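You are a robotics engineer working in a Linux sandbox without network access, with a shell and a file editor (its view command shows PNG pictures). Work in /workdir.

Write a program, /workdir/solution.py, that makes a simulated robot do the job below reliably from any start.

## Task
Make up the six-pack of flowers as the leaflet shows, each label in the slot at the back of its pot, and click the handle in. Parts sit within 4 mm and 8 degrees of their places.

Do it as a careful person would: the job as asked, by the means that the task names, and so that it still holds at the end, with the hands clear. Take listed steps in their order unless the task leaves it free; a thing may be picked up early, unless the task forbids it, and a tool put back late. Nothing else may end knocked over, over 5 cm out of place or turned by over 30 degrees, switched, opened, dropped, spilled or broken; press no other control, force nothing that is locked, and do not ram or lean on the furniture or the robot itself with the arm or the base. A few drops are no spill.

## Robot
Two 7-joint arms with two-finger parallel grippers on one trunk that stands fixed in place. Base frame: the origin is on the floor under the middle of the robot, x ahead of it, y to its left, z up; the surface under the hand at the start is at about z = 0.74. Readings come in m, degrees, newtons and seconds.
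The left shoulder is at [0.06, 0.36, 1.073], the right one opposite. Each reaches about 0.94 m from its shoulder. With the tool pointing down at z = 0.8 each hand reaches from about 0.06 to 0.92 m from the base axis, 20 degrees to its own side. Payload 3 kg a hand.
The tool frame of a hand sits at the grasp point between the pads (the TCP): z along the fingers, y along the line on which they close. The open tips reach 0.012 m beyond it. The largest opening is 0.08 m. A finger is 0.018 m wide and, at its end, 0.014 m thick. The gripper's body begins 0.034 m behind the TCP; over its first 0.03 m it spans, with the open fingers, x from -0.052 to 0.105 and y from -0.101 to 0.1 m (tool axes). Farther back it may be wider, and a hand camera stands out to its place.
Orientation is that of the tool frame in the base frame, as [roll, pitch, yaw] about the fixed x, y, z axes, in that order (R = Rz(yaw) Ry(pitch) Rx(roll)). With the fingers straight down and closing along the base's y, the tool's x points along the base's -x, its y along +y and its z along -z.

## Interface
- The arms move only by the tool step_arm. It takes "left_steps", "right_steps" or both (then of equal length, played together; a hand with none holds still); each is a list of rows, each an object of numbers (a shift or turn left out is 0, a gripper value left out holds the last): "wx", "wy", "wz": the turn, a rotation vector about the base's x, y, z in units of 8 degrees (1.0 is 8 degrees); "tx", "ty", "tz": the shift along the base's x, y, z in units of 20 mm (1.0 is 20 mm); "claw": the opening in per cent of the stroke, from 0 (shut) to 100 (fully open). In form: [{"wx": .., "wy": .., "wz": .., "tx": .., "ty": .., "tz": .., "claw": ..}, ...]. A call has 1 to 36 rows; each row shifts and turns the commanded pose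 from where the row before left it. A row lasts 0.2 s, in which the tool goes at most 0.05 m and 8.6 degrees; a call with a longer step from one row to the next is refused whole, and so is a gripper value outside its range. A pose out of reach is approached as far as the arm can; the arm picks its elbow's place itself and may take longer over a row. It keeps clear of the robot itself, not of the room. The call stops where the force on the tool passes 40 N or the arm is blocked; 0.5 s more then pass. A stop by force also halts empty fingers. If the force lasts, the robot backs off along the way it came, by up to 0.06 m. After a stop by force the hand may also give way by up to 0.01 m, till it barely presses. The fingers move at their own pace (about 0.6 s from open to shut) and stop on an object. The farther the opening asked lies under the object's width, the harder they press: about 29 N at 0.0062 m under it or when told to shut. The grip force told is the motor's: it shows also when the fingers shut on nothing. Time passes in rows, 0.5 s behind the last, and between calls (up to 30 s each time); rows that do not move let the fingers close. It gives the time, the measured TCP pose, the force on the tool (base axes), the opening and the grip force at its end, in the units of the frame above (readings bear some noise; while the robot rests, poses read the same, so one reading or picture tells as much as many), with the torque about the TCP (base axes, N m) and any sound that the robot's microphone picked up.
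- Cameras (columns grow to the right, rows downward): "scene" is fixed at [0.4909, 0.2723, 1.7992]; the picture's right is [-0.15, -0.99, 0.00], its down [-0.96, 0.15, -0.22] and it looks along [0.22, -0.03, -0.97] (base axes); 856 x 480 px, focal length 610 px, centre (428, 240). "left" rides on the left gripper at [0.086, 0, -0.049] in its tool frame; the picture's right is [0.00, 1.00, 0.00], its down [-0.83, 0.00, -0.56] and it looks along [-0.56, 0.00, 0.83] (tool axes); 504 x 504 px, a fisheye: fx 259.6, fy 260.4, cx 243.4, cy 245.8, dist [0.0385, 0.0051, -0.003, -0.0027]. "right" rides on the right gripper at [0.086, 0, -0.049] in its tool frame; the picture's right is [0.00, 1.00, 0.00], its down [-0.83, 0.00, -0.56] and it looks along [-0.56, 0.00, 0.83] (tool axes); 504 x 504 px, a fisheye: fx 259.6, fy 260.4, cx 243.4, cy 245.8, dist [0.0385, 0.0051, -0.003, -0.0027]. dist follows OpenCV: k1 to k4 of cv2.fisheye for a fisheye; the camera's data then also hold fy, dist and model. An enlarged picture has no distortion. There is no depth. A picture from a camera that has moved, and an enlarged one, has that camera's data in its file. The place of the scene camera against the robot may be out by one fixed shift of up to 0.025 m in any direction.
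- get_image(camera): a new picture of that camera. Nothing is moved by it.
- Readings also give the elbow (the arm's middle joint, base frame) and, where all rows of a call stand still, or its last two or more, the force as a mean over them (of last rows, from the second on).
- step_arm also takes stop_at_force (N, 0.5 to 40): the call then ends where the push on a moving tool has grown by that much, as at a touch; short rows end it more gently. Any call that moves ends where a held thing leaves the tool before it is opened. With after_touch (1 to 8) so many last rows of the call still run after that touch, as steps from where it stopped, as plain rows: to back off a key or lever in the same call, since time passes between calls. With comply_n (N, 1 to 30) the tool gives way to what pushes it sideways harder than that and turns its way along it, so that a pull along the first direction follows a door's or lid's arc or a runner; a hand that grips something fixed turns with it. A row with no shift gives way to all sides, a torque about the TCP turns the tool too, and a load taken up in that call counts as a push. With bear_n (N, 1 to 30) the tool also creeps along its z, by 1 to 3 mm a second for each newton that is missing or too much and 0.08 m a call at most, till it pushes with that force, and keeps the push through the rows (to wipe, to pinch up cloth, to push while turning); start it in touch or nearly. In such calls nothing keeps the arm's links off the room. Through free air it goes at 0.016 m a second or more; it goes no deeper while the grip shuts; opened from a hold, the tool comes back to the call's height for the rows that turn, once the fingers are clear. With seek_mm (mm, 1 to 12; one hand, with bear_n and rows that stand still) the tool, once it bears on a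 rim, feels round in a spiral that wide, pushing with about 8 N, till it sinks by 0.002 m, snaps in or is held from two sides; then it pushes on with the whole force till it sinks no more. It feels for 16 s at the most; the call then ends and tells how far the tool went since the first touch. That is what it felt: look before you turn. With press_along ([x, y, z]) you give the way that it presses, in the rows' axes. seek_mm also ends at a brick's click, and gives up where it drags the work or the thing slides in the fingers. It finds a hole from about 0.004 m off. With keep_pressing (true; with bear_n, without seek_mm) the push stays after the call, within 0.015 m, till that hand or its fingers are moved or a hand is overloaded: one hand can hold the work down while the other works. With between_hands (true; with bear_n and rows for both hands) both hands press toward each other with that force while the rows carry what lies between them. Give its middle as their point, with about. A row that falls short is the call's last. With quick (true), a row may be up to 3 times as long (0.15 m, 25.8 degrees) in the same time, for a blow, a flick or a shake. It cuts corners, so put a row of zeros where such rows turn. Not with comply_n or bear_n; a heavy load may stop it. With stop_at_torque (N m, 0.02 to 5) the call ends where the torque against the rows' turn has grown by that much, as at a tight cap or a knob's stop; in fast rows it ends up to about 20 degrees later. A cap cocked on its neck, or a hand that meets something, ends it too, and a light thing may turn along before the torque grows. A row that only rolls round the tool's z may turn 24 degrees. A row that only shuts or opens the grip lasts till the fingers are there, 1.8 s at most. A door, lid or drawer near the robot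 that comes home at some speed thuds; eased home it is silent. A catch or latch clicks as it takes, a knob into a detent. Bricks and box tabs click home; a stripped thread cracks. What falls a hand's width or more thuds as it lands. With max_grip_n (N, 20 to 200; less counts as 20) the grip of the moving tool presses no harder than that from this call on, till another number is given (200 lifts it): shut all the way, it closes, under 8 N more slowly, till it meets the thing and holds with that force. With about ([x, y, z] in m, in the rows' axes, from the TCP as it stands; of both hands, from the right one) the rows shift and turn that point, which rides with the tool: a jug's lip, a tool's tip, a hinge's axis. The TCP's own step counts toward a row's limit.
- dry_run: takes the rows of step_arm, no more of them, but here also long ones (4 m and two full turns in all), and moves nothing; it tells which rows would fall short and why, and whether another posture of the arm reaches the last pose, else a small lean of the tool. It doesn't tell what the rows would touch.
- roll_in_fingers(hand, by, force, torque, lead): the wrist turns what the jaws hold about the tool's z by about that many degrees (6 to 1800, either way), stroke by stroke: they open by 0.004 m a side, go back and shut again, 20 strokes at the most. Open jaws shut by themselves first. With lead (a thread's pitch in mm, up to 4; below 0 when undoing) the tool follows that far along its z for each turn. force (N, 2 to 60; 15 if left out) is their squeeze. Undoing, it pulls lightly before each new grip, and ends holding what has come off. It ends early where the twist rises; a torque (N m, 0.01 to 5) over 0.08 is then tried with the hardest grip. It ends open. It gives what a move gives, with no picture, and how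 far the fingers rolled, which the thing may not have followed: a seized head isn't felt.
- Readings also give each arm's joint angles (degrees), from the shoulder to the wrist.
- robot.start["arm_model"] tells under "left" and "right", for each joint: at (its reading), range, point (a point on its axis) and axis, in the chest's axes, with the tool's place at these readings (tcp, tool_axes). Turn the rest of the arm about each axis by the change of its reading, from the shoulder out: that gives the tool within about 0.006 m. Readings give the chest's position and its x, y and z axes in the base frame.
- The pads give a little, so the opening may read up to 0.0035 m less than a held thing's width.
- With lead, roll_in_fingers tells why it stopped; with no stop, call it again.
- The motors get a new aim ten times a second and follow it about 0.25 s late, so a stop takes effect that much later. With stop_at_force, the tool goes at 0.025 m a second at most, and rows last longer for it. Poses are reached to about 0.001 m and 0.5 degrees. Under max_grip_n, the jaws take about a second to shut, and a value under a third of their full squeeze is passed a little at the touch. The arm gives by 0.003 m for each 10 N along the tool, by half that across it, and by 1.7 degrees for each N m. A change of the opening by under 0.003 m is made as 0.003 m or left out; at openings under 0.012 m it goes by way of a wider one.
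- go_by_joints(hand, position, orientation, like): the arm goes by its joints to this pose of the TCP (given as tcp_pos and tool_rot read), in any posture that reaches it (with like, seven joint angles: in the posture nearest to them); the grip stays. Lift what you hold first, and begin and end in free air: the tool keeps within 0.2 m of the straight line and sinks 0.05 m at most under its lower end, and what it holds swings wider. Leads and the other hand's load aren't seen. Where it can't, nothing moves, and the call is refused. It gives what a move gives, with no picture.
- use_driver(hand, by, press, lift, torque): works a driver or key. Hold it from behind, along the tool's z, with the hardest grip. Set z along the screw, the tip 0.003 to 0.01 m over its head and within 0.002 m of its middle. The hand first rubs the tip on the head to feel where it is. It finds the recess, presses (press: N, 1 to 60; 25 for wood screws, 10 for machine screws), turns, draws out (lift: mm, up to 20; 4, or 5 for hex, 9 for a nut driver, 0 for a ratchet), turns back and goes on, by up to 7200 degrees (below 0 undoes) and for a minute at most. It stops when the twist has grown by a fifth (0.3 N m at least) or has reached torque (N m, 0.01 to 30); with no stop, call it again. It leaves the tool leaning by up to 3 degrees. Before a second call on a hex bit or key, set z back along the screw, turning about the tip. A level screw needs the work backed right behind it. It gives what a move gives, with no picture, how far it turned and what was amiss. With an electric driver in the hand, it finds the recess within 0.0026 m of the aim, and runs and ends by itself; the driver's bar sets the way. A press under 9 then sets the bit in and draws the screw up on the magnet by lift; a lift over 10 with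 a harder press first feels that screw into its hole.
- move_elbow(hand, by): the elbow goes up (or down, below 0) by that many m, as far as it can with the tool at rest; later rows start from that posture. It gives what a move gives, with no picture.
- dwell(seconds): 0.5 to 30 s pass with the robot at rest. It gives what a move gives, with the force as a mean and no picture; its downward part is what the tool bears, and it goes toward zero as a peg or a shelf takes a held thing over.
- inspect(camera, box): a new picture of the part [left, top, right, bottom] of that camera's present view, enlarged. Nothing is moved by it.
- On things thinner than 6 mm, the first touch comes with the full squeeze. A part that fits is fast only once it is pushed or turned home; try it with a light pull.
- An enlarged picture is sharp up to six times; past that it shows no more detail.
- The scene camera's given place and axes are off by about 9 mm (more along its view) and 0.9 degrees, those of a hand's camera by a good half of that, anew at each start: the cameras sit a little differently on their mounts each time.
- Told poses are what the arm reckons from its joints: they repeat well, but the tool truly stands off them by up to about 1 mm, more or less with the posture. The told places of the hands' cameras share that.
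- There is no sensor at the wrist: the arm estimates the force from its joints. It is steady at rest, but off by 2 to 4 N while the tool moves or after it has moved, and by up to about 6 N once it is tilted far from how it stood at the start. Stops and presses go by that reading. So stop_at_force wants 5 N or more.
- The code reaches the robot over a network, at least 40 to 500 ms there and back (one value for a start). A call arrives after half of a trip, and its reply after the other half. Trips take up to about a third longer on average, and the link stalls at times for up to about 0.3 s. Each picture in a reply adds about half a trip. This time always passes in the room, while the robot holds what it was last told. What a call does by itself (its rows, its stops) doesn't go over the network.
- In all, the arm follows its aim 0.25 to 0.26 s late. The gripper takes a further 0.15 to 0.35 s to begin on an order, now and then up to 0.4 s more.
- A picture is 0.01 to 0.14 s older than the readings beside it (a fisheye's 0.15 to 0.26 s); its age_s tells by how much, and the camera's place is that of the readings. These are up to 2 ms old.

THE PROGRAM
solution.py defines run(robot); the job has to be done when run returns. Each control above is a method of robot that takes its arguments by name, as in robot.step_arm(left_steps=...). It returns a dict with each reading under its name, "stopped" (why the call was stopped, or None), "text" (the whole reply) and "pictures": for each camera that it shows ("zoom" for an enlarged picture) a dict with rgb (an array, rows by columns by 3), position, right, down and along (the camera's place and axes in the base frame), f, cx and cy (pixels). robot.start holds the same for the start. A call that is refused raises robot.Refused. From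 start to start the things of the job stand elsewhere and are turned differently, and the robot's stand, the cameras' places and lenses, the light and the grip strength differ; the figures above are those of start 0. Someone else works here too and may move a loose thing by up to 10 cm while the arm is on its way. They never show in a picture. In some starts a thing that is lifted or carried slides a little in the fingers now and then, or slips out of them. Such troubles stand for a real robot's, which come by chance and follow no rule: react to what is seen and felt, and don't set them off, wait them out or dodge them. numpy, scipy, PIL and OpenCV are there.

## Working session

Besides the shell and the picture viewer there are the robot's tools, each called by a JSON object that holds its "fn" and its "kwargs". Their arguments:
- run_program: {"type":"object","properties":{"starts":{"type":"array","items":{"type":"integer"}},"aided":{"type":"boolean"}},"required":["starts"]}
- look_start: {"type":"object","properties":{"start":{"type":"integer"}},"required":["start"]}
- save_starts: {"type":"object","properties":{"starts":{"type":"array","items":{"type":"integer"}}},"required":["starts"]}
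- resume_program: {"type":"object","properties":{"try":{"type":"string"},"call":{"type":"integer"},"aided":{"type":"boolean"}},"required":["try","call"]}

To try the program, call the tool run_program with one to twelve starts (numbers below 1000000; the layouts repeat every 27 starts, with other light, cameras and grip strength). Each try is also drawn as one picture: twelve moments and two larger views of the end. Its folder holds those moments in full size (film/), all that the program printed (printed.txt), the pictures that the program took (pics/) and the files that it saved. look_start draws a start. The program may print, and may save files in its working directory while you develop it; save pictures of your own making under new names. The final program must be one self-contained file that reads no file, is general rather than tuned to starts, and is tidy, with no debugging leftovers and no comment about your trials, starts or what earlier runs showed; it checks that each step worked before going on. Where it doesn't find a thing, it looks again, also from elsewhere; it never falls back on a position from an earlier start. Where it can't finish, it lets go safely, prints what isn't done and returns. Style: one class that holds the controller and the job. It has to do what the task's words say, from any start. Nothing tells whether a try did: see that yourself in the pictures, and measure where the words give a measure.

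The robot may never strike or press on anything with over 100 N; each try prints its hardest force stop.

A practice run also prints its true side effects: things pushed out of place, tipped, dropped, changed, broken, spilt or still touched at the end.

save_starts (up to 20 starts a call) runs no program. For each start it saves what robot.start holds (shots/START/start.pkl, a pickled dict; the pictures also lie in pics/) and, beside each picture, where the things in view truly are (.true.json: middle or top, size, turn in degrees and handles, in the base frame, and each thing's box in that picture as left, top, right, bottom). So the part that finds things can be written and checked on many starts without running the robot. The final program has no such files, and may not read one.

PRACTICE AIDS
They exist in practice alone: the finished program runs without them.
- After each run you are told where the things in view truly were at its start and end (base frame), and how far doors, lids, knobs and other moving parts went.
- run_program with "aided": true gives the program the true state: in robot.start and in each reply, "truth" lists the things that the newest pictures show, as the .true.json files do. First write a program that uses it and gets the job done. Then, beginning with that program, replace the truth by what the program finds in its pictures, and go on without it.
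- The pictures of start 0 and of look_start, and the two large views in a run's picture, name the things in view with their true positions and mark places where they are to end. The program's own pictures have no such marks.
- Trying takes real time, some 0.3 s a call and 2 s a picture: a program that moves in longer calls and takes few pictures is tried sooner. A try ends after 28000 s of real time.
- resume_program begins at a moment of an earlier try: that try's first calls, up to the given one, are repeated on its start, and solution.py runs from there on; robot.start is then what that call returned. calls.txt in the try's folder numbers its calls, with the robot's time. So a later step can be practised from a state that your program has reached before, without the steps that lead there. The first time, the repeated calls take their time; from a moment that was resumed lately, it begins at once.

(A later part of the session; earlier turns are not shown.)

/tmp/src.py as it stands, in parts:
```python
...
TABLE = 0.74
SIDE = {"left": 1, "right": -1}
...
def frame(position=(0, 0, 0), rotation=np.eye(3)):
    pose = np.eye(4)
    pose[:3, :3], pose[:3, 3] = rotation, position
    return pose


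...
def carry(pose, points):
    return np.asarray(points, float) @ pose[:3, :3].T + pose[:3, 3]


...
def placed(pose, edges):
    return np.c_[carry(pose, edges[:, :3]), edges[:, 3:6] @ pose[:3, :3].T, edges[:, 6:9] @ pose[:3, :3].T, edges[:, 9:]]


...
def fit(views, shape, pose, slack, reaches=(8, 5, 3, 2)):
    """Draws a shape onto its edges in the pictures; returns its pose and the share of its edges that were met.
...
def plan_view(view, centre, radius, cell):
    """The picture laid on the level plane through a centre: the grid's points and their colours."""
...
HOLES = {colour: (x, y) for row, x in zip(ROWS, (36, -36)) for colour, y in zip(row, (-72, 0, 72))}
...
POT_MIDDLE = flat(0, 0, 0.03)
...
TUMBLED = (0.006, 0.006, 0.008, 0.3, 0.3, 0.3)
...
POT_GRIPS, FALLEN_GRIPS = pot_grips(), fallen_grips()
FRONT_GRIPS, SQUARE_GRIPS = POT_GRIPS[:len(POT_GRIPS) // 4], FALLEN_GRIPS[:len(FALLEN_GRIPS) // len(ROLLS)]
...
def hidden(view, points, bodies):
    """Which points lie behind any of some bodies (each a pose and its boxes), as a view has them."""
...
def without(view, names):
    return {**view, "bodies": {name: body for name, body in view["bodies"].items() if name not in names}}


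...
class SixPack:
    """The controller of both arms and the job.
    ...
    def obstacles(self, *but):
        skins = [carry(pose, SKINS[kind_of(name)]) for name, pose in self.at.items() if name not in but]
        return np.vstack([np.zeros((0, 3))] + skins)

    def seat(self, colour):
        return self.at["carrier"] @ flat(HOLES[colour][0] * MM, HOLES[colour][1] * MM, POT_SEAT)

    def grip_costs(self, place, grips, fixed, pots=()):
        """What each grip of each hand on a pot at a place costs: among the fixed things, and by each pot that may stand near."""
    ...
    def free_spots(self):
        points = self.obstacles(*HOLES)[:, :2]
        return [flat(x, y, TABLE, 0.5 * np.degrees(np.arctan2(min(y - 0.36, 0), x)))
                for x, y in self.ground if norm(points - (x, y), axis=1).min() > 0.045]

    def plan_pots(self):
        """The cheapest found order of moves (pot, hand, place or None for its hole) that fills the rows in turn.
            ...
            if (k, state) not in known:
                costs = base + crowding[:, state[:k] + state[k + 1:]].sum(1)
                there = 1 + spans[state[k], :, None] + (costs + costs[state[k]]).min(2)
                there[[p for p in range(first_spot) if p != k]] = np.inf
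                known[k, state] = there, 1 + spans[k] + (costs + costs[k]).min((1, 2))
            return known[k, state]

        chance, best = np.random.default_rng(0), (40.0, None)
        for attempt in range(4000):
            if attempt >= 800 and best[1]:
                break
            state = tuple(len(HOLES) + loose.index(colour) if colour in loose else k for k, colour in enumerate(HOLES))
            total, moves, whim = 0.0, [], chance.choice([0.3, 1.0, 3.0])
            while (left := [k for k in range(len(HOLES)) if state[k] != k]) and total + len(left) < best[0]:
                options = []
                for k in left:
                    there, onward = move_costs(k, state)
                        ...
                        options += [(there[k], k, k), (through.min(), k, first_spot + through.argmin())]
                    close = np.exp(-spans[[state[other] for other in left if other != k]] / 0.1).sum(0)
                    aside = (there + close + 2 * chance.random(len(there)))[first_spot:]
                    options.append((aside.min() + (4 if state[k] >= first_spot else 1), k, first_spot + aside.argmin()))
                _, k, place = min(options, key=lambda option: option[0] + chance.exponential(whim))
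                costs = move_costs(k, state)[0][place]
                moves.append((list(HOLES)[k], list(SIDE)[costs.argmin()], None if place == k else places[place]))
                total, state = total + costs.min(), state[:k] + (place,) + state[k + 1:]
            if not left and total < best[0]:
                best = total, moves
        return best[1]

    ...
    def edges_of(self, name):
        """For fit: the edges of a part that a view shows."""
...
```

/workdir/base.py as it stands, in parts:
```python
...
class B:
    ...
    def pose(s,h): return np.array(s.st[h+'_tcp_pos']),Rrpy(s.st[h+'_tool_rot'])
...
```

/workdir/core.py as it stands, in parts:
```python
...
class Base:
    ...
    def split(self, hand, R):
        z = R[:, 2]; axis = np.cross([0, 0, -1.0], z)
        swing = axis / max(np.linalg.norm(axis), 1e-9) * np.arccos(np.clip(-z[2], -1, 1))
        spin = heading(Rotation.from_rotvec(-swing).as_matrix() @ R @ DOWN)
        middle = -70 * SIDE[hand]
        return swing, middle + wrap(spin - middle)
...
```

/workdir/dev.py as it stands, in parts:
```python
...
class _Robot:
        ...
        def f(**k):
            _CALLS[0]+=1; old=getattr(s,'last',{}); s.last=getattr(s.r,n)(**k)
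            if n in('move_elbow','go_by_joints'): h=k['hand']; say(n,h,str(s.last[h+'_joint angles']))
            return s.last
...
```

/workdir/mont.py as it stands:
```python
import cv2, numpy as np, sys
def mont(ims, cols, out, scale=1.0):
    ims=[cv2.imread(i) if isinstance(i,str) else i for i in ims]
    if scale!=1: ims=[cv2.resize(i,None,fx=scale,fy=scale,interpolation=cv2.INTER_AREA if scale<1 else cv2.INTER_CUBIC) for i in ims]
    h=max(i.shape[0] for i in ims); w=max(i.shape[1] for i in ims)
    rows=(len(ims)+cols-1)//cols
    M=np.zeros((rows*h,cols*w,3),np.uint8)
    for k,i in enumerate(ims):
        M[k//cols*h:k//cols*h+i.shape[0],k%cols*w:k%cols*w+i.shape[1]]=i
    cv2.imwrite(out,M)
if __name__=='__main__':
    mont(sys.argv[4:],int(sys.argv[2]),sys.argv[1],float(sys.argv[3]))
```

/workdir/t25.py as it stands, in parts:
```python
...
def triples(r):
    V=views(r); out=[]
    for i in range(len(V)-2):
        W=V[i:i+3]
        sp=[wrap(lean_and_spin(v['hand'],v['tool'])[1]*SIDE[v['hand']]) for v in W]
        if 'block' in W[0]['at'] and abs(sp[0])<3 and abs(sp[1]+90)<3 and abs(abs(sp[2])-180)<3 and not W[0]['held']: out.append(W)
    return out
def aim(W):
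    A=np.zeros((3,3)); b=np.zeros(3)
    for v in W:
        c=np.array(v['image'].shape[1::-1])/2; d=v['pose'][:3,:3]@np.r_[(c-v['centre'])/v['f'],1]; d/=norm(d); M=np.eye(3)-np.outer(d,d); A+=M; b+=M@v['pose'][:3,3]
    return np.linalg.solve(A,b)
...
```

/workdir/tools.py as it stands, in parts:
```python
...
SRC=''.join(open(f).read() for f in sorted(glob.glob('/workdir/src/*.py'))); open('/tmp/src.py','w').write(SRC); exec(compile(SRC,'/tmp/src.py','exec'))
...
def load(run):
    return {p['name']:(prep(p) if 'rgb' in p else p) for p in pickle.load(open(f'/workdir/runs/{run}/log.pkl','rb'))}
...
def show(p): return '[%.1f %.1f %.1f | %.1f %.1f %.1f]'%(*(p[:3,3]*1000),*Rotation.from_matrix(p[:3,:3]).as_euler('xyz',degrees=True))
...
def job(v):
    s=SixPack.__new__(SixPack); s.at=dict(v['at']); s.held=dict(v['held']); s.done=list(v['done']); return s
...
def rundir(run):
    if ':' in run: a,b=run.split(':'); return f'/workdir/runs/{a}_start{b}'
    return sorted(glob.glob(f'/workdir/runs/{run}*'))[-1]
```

View /workdir/v/a.png

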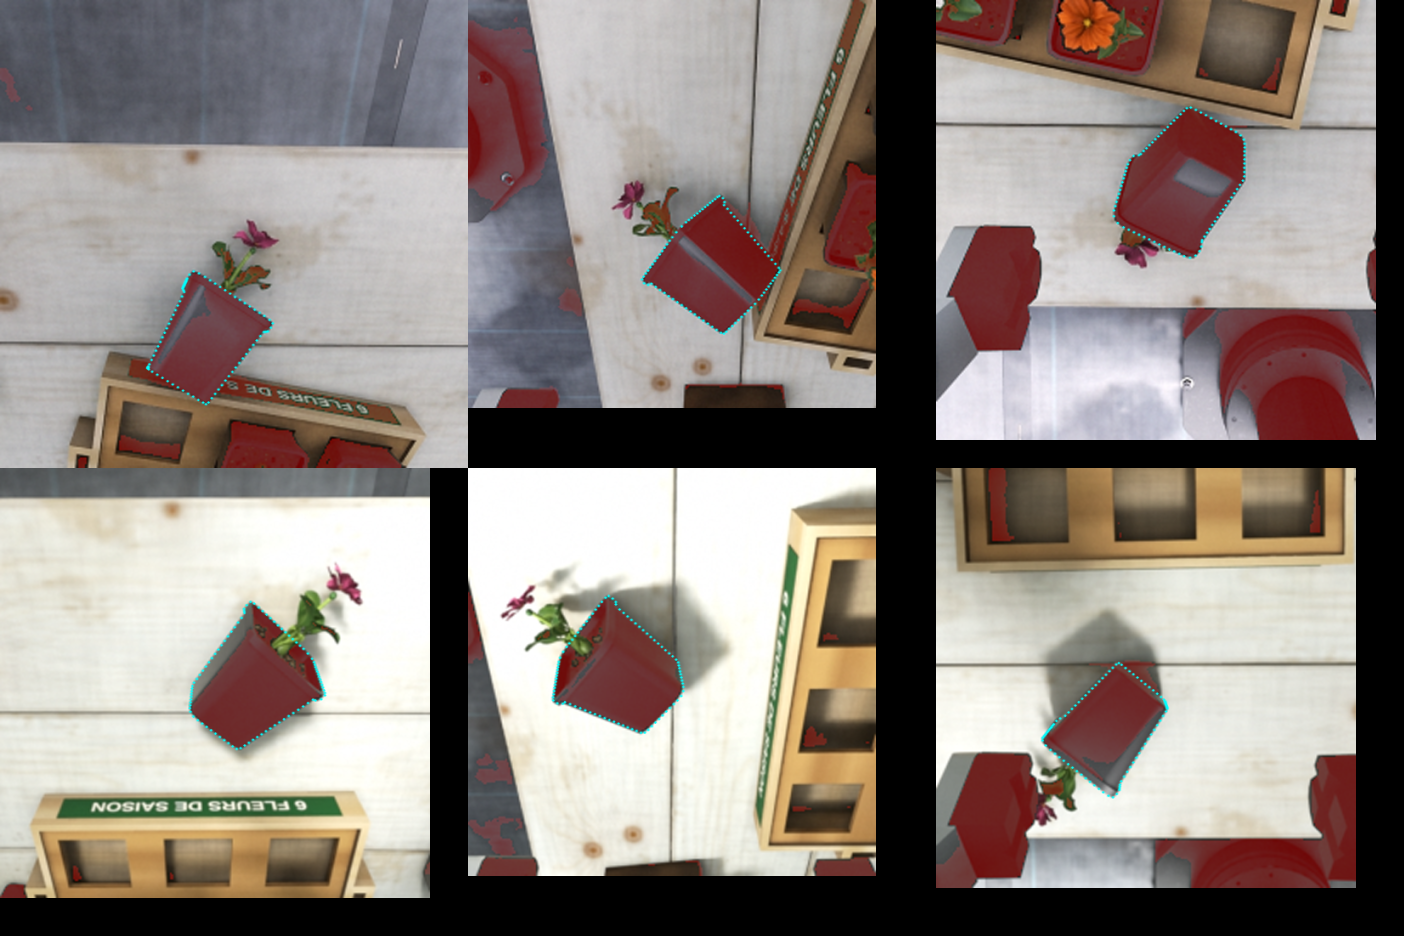

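```bash
cd /workdir && cat > t27.py <<'E'
from t25 import *
import multiprocessing as mp
def black_patch(views, centre, radius, height, front):
    depths = []
    for view in views:
        grid, colours, shown = plan_view(view, np.r_[centre[:2], TABLE + height], radius, 0.003)
        dark = [body for name, body in view["bodies"].items() if name in HOLES or name in SIDE]
        explained = hidden(view, 2 * grid.reshape(-1, 3) - view["pose"][:3, 3], dark).reshape(shown.shape)
        red, green, blue = (colours / view["white"]).transpose(2, 0, 1)
        black = shown & ~explained & (green < 0.42) & (abs(red - blue) < 0.08) & (abs(green - blue) < 0.07) & (grid[..., 0] > front)
        depths.append(cv2.GaussianBlur(black.astype(np.float32), (0, 0), 5, borderType=cv2.BORDER_CONSTANT))
    return np.mean(depths, axis=0).max(), grid.reshape(-1, 3)[np.mean(depths, axis=0).argmax()]
data=[]
for r in sys.argv[1:]:
    seen=[]
    for W in triples(r):
        spot=aim(W); T=[t for v in W for t in v['truth'] if t['name'].endswith('flower')]
        T=[t for t in T if norm(np.array(t['centre'][:2])-spot[:2])<.075 and t['tilt']>5]
        t=min(T,key=lambda t:norm(np.array(t['centre'][:2])-spot[:2])) if T else None
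        key=tuple(t['centre']) if t else tuple((spot[:2]/.04).round())
        if key in seen: continue
        seen.append(key); data.append((r,W,t,spot))
def one(k):
    r,W,t,spot=data[k]; s=job(W[0]); c=np.array(t['centre']) if t else spot
    TT={q['name'].split()[0]:np.array(q['centre']) for v in W for q in v['truth'] if q['name'].endswith('flower')}
    stale=[n for n in HOLES if n in TT and norm(TT[n]-carry(s.at[n],(0,0,.028)))>.008]+([t['name'].split()[0]] if t else [])
    W=[without(v,stale) for v in W]; t0=time.time()
    P=[black_patch(W,c+(.01,.01,0),.07,h,.56) for h in np.arange(.025,.1,.005)]; w,mid=max(P,key=lambda p:p[0]); out=[]
    e=s.edges_of('any pot')
    def shape(view,pose): return placed(inv(POT_MIDDLE),e(view,pose@inv(POT_MIDDLE)))
    m=mid; best=(None,0)
    for rnd,sp in enumerate((.008,.004,.002)):
        rng=np.random.default_rng(rnd)
        best=max([best]+[fit(W,shape,frame(m+rng.normal(0,sp,3),R),TUMBLED) for R in Rotation.random(120,rnd).as_matrix()],key=lambda f:f[1]); m=best[0][:3,3]
        out.append('%.2f e%.0f t%.0f'%(best[1],norm(m-c)*1000,np.degrees(np.arccos(best[0][2,2]))))
        if best[1]>.75: break
    return '%s v%d %s tilt %s single %.2f patch %.2f err %s | %s'%(r,W[0]['n'],t and t['name'][:6],t and t['tilt'],black_patch(W[2:],c,.07,.03,.56)[0],w,((mid-c)*1000).round(),' | '.join(out))
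with mp.Pool(2) as p:
    for l in p.imap(one,range(len(data))): print(l)
E
OMP_NUM_THREADS=1 timeout 570 python3 t27.py 034:0 034:1 034:2 034:3
```

```text
034:0 v21 purple tilt 83 single 0.83 patch 0.87 err [3. 0. 7.] | 0.88 e2 t84
034:0 v39 orange tilt 83 single 0.85 patch 0.90 err [0. 3. 2.] | 0.85 e2 t84
034:0 v49 orange tilt 83 single 0.84 patch 0.88 err [0. 0. 2.] | 0.54 e3 t84 | 0.90 e2 t83
034:0 v59 yellow tilt 83 single 0.83 patch 0.90 err [0. 0. 2.] | 0.48 e6 t99 | 0.96 e2 t83
034:0 v69 white  tilt 45 single 0.84 patch 0.86 err [-3.  3. -9.] | 0.49 e4 t42 | 0.90 e2 t45
034:0 v80 red fl tilt 83 single 0.84 patch 0.89 err [ 0. -3.  2.] | 0.51 e4 t153 | 0.98 e2 t84
034:0 v104 None tilt None single 0.00 patch 0.05 err [-30.  75.  51.] | 0.41 e96 t95 | 0.41 e96 t95 | 0.41 e96 t95
034:0 v130 pink f tilt 114 single 0.80 patch 0.81 err [3. 3. 0.] | 0.49 e7 t102 | 0.87 e3 t115
034:0 v156 None tilt None single 0.55 patch 0.54 err [ 30. -15.  39.] | 0.29 e60 t88 | 0.33 e70 t53 | 0.35 e70 t54
034:1 v27 purple tilt 83 single 0.83 patch 0.89 err [ 3. -3.  2.] | 0.92 e2 t83
034:1 v33 orange tilt 83 single 0.83 patch 0.88 err [0. 0. 2.] | 0.79 e3 t85
034:1 v36 purple tilt 83 single 0.85 patch 0.89 err [0. 0. 2.] | 0.93 e2 t84
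034:1 v55 yellow tilt 83 single 0.83 patch 0.89 err [3. 0. 2.] | 0.86 e2 t83
034:1 v61 yellow tilt 83 single 0.87 patch 0.90 err [0. 0. 2.] | 0.91 e1 t84
034:1 v70 None tilt None single 0.38 patch 0.44 err [-15.  -9.  22.] | 0.42 e36 t14 | 0.50 e31 t15 | 0.50 e31 t15
034:1 v76 pink f tilt 83 single 0.85 patch 0.93 err [0. 0. 2.] | 0.57 e2 t82 | 0.79 e2 t83
034:1 v85 None tilt None single 0.56 patch 0.56 err [ 33. -15.  40.] | 0.34 e64 t168 | 0.36 e58 t89 | 0.36 e58 t89
034:1 v90 None tilt None single 0.35 patch 0.63 err [ 6. -6. 39.] | 0.58 e50 t15 | 0.66 e49 t13 | 0.92 e44 t1
034:1 v99 None tilt None single 0.03 patch 0.01 err [-24. -36.  54.] | 0.45 e58 t146 | 0.57 e63 t169 | 0.57 e63 t169
034:1 v107 None tilt None single 0.43 patch 0.66 err [ 3. -6. 39.] | 0.88 e44 t1
034:1 v114 None tilt None single 0.47 patch 0.68 err [-9. -3. 39.] | 0.88 e46 t1
034:1 v121 None tilt None single 0.49 patch 0.69 err [ 3. 21. 40.] | 0.77 e51 t1
034:2 v20 yellow tilt 102 single 0.90 patch 0.65 err [  6.   3. -40.] | 0.30 e15 t84 | 0.67 e2 t103 | 0.67 e2 t103
034:2 v45 None tilt None single 0.03 patch 0.05 err [-45.   0.  39.] | 0.25 e35 t118 | 0.88 e42 t2
034:2 v49 None tilt None single 0.57 patch 0.48 err [ 51. -21.  33.] | 0.31 e71 t34 | 0.36 e72 t60 | 0.36 e74 t57
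034:3 v23 yellow tilt 83 single 0.88 patch 0.63 err [ 9. -3. 12.] | 0.65 e2 t91 | 0.65 e2 t91 | 0.78 e2 t83
034:3 v41 yellow tilt 83 single 0.78 patch 0.74 err [12.  3.  2.] | 0.56 e11 t92 | 0.92 e2 t83
034:3 v51 pink f tilt 83 single 0.79 patch 0.84 err [3. 0. 2.] | 0.49 e8 t158 | 0.51 e8 t159 | 0.51 e8 t159
034:3 v54 None tilt None single 0.45 patch 0.45 err [33. 33. 95.] | 0.47 e127 t160 | 0.56 e127 t79 | 0.56 e127 t79
034:3 v60 None tilt None single 0.46 patch 0.47 err [-3. -9. 27.] | 0.47 e38 t167 | 0.50 e39 t150 | 0.50 e39 t150
034:3 v64 None tilt None single 0.39 patch 0.41 err [ -9. -12.  27.] | 0.43 e22 t118 | 0.43 e22 t118 | 0.43 e22 t118
034:3 v68 None tilt None single 0.52 patch 0.65 err [ 0. 12. 40.] | 0.46 e52 t24 | 0.86 e45 t1
034:3 v72 None tilt None single 0.57 patch 0.48 err [ 54. -15.  40.] | 0.37 e64 t95 | 0.37 e64 t95 | 0.37 e63 t96
```

```bash
cd /workdir && python3 - <<'E'
s=open('t27.py').read()
i=s.index("    m=mid; best"); j=s.index("    return '%s v%d")
s=s[:i]+'''    if t is None: return ''
    for k_,reaches,slack in ((1,(8,5,3,2),TUMBLED),(.6,(8,5,3,2),TUMBLED),(1,(14,10,7,5,3,2),TUMBLED),(.6,(8,8,5,3,2),(.004,.004,.006,.5,.5,.5))):
        U=[dict(v,image=cv2.GaussianBlur(cv2.resize(v['rgb'].astype('f'),None,fx=k_,fy=k_,interpolation=cv2.INTER_AREA),(0,0),.8),f=v['f']*k_,centre=(v['centre']+.5)*k_-.5) for v in W]
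        F=[fit(U,shape,frame(mid,R),slack,reaches) for R in Rotation.random(120,1).as_matrix()]
        good=[sh for p,sh in F if norm(p[:3,3]-c)<.004 and abs(np.degrees(np.arccos(p[2,2]))-t['tilt'])<3]; bad=[sh for p,sh in F if norm(p[:3,3]-c)>.006 or abs(np.degrees(np.arccos(p[2,2]))-t['tilt'])>12]
        out.append('%2d %.2f/%.2f'%(sum(g>max(bad) for g in good),max(good+[0]),max(bad)))
    return '%s v%d %s | %s'%(r,W[0]['n'],t['tilt'],' | '.join(out))
'''+s[s.index('with mp.Pool'):].replace('print(l)','l and print(l)')
open('t28.py','w').write(s)
E
OMP_NUM_THREADS=1 timeout 575 python3 t28.py 034:0 034:1 034:2 034:3
```

```text
034:0 v21 83 |  4 0.88/0.50 | 12 0.95/0.56 | 19 0.89/0.54 | 18 0.94/0.58
034:0 v39 83 |  4 0.85/0.40 |  6 0.89/0.51 |  8 0.85/0.43 |  8 0.87/0.55
034:0 v49 83 |  3 0.90/0.56 |  9 0.95/0.63 | 11 0.90/0.56 | 12 0.96/0.62
034:0 v59 83 |  3 0.95/0.49 |  7 0.95/0.58 | 14 0.96/0.49 | 14 0.95/0.57
034:0 v69 45 |  4 0.90/0.49 | 12 0.92/0.56 | 14 0.91/0.47 | 13 0.92/0.54
034:0 v80 83 |  3 0.98/0.57 | 10 0.97/0.67 | 12 0.98/0.56 | 12 0.97/0.66
034:0 v130 114 |  1 0.83/0.53 |  4 0.92/0.68 | 11 0.89/0.47 |  9 0.91/0.70
034:1 v27 83 |  6 0.91/0.49 | 13 0.99/0.62 | 14 0.92/0.59 | 15 0.99/0.63
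034:1 v33 83 |  3 0.80/0.46 |  7 0.89/0.58 |  9 0.80/0.67 | 11 0.87/0.59
034:1 v36 83 |  6 0.93/0.58 |  9 0.96/0.69 | 15 0.94/0.58 | 14 0.96/0.67
034:1 v55 83 |  6 0.87/0.47 | 10 0.94/0.54 | 15 0.86/0.48 | 16 0.95/0.53
034:1 v61 83 |  2 0.90/0.45 |  4 0.87/0.58 |  3 0.91/0.50 |  5 0.87/0.58
034:1 v76 83 |  1 0.51/0.43 |  5 0.90/0.53 |  7 0.80/0.46 |  7 0.90/0.50
034:2 v20 102 |  0 0.00/0.26 |  1 0.73/0.42 |  3 0.68/0.34 |  2 0.72/0.36
034:3 v23 83 |  0 0.00/0.46 |  3 0.78/0.61 |  4 0.77/0.52 |  4 0.75/0.61
034:3 v41 83 |  0 0.00/0.45 |  1 0.91/0.67 |  1 0.75/0.61 |  5 0.92/0.70
034:3 v51 83 |  0 0.41/0.50 |  4 0.94/0.63 |  5 0.90/0.53 |  6 0.94/0.64
```

```bash
cd /workdir && grep plan_pots runs/034_start2/trace.txt | head -2 | cut -c1-420; cat > t29.py <<'E'
from tools import *
D=pickle.load(open(rundir(sys.argv[1])+'/dev.pkl','rb')); s=SixPack.__new__(SixPack); s.__dict__.update(D['state'])
for c in HOLES:
    if c in s.done: continue
    others=[n for n in HOLES if n!=c]
    b,cr=s.grip_costs(s.at[c],POT_GRIPS,s.obstacles(*HOLES),[s.at[n] for n in others])
    print(c,show(s.at[c]),'alone',b.min(1),'all',(b+cr.sum(0)).min(1),'blockers',[n for n,x in zip(others,cr) if not np.isfinite(b+x).any()], 'single removal',[n for k,n in enumerate(others) if np.isfinite(b+np.delete(cr,k,0).sum(0)).any()], 'seat',s.grip_costs(s.seat(c),FRONT_GRIPS,s.obstacles(*HOLES))[0][0].min())
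t=time.time(); print(s.plan_pots() is not None,time.time()-t,len(s.free_spots()))
E
python3 t29.py 034:2
```

```text
 43 plan_pots -> ((yellow left None) (orange right [733.7 -277.7 740.0|0.0 0.0 -20.5]) (purple left None) (white right [733.7 -157.7 740.0|0.0 0.0 -17.6]) (red right [793.7 -37.7 740.0|0.0 0.0 -13.3]) (red left None) (pink left None) (white left None))
119 plan_pots -> None
purple [762.9 5.8 740.0 | 0.0 0.0 15.9] alone [0.031 0.032] all [inf inf] blockers [] single removal ['pink', 'orange'] seat 0.12041185277569476
yellow [673.9 -278.5 740.0 | 0.0 0.0 -22.4] alone [0.062 0.002] all [0.065 0.005] blockers [] single removal ['purple', 'red', 'pink', 'orange', 'white'] seat 0.12040890413126046
red [864.3 -81.0 740.0 | 0.0 0.0 -6.3] alone [13.282  0.015] all [inf inf] blockers ['white'] single removal ['white'] seat 0.12040887847719542
pink [878.0 -2.1 740.0 | 0.0 0.0 -4.6] alone [0.498 0.705] all [2.736 2.976] blockers [] single removal ['purple', 'yellow', 'red', 'orange', 'white'] seat 0.11691473152570996
orange [751.0 -84.5 740.0 | 0.0 0.0 -18.0] alone [0.578 0.578] all [inf inf] blockers ['purple'] single removal ['purple'] seat 0.11691497497259967
white [825.3 -167.3 740.0 | 0.0 0.0 -24.5] alone [  inf 0.003] all [  inf 0.432] blockers [] single removal ['purple', 'yellow', 'red', 'pink', 'orange'] seat 0.11691531784072952
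False 10.510810613632202 42
```

```bash
cd /workdir && cat > t30.py <<'E'
import tools
src=tools.SRC.replace("            if not left and total < best[0]:","            if attempt<12: print(round(total,1),[(c[:3],h[0],None if p is None else (round(p[0,3],2),round(p[1,3],2))) for c,h,p in moves])\n            if not left and total < best[0]:").replace('range(4000)','range(100)')
exec(src); import pickle
D=pickle.load(open(tools.rundir('034:2')+'/dev.pkl','rb')); s=SixPack.__new__(SixPack); s.__dict__.update(D['state'])
s.plan_pots()
b,_=s.grip_costs(s.at['pink'],POT_GRIPS,s.obstacles('pink'))
for h in range(2):
  print([(tools.show(POT_GRIPS[g][0]),round(b[h,g],1)) for g in np.flatnonzero(np.isfinite(b[h]))])
E
python3 t30.py | sed 's/np.float64//g' | cut -c1-330
```

```text
36.1 [('yel', 'l', None), ('whi', 'r', ((0.79), (-0.28))), ('red', 'r', ((0.67), (-0.24))), ('red', 'l', None), ('pin', 'l', ((0.64), (-0.28))), ('whi', 'r', ((0.79), (-0.28))), ('whi', 'r', ((0.76), (-0.28))), ('whi', 'r', ((0.85), (-0.28))), ('pin', 'r', ((0.64), (-0.28))), ('pin', 'r', ((0.67), (-0.24))), ('pin', 'r', ((0.67)
36.6 [('yel', 'l', None), ('whi', 'r', ((0.79), (-0.24))), ('red', 'r', ((0.67), (-0.24))), ('red', 'l', None), ('pin', 'l', ((0.7), (-0.16))), ('whi', 'r', ((0.85), (-0.24))), ('pin', 'r', ((0.64), (-0.24))), ('pin', 'r', ((0.76), (-0.28))), ('pin', 'r', ((0.76), (-0.24))), ('pin', 'r', ((0.7), (-0.28))), ('pin', 'r', ((0.67), 
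37.2 [('yel', 'l', None), ('pin', 'r', ((0.73), (-0.28))), ('whi', 'r', ((0.85), (-0.28))), ('red', 'r', ((0.64), (-0.24))), ('red', 'l', None), ('pin', 'r', ((0.64), (-0.24))), ('pin', 'r', ((0.73), (-0.28))), ('whi', 'r', ((0.85), (-0.28))), ('whi', 'r', ((0.82), (-0.16))), ('whi', 'r', ((0.85), (-0.24))), ('pin', 'r', ((0.76)
36.6 [('yel', 'l', None), ('whi', 'r', ((0.82), (-0.28))), ('red', 'r', ((0.67), (-0.24))), ('red', 'l', None), ('pin', 'l', ((0.64), (-0.24))), ('whi', 'r', ((0.79), (-0.24))), ('whi', 'r', ((0.76), (-0.28))), ('pin', 'r', ((0.64), (-0.28))), ('whi', 'r', ((0.82), (-0.24))), ('pin', 'r', ((0.64), (-0.24))), ('pin', 'r', ((0.7),
37.0 [('yel', 'l', None), ('whi', 'r', ((0.76), (-0.28))), ('red', 'r', ((0.64), (-0.28))), ('red', 'l', None), ('pin', 'l', ((0.64), (-0.28))), ('whi', 'r', ((0.82), (-0.28))), ('whi', 'r', ((0.85), (-0.28))), ('whi', 'r', ((0.82), (-0.24))), ('whi', 'r', ((0.85), (-0.28))), ('whi', 'r', ((0.79), (-0.28))), ('whi', 'r', ((0.85)
37.0 [('yel', 'l', None), ('whi', 'r', ((0.76), (-0.28))), ('red', 'r', ((0.67), (-0.24))), ('red', 'r', ((0.67), (-0.24))), ('red', 'l', None), ('pin', 'l', ((0.67), (-0.24))), ('pin', 'r', ((0.67), (-0.28))), ('pin', 'r', ((0.67), (-0.24))), ('pin', 'r', ((0.82), (-0.16))), ('pin', 'r', ((0.64), (-0.28))), ('whi', 'r', ((0.85)
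36.7 [('yel', 'r', ((0.67), (-0.24))), ('yel', 'l', None), ('whi', 'r', ((0.67), (-0.28))), ('whi', 'r', ((0.79), (-0.28))), ('red', 'r', ((0.67), (-0.24))), ('red', 'l', None), ('whi', 'r', ((0.82), (-0.24))), ('pin', 'l', ((0.64), (-0.24))), ('whi', 'r', ((0.85), (-0.28))), ('pin', 'r', ((0.67), (-0.28))), ('pin', 'r', ((0.76)
36.7 [('yel', 'l', None), ('whi', 'r', ((0.7), (-0.28))), ('red', 'r', ((0.7), (-0.16))), ('red', 'l', None), ('pin', 'l', ((0.64), (-0.2))), ('pin', 'r', ((0.82), (-0.24))), ('pin', 'r', ((0.82), (-0.24))), ('pin', 'r', ((0.85), (-0.24))), ('pin', 'r', ((0.85), (-0.28))), ('whi', 'r', ((0.67), (-0.24))), ('whi', 'r', ((0.7), (-
36.7 [('yel', 'l', None), ('whi', 'r', ((0.7), (-0.28))), ('red', 'r', ((0.82), (-0.24))), ('red', 'r', ((0.7), (-0.16))), ('red', 'l', None), ('pin', 'l', ((0.7), (-0.16))), ('whi', 'r', ((0.7), (-0.28))), ('whi', 'r', ((0.76), (-0.28))), ('whi', 'r', ((0.76), (-0.28))), ('whi', 'r', ((0.85), (-0.28))), ('whi', 'r', ((0.85), (-
36.0 [('yel', 'l', None), ('whi', 'r', ((0.7), (-0.28))), ('red', 'r', ((0.85), (-0.28))), ('red', 'r', ((0.7), (-0.16))), ('red', 'l', None), ('pin', 'l', ((0.64), (-0.2))), ('whi', 'r', ((0.67), (-0.28))), ('whi', 'r', ((0.7), (-0.28))), ('whi', 'r', ((0.85), (-0.24))), ('whi', 'r', ((0.85), (-0.24))), ('pin', 'r', ((0.73), (-
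36.5 [('yel', 'l', None), ('whi', 'r', ((0.76), (-0.28))), ('red', 'r', ((0.67), (-0.24))), ('red', 'l', None), ('pin', 'l', ((0.64), (-0.28))), ('whi', 'r', ((0.82), (-0.28))), ('whi', 'r', ((0.82), (-0.24))), ('whi', 'r', ((0.82), (-0.28))), ('whi', 'r', ((0.85), (-0.28))), ('whi', 'r', ((0.82), (-0.24))), ('whi', 'r', ((0.82)
36.5 [('yel', 'l', None), ('whi', 'r', ((0.73), (-0.28))), ('red', 'r', ((0.64), (-0.24))), ('red', 'r', ((0.64), (-0.24))), ('red', 'l', None), ('pin', 'l', ((0.64), (-0.28))), ('pin', 'r', ((0.64), (-0.24))), ('pin', 'r', ((0.64), (-0.24))), ('whi', 'r', ((0.73), (-0.28))), ('whi', 'r', ((0.73), (-0.28))), ('pin', 'r', ((0.64)
[('[-20.9 0.0 55.0 | 180.0 -30.0 -0.0]', (2.8)), ('[-20.9 0.0 59.0 | 180.0 -30.0 -0.0]', (2.0)), ('[-17.5 0.0 55.0 | 180.0 -35.0 -0.0]', (2.8)), ('[-17.5 0.0 59.0 | 180.0 -35.0 -0.0]', (1.7)), ('[-14.1 0.0 59.0 | 180.0 -40.0 -0.0]', (5.5))]
[('[-17.5 0.0 55.0 | 180.0 -35.0 -0.0]', (3.0)), ('[-17.5 0.0 59.0 | 180.0 -35.0 -0.0]', (1.9)), ('[-14.1 0.0 59.0 | 180.0 -40.0 -0.0]', (5.2))]
```

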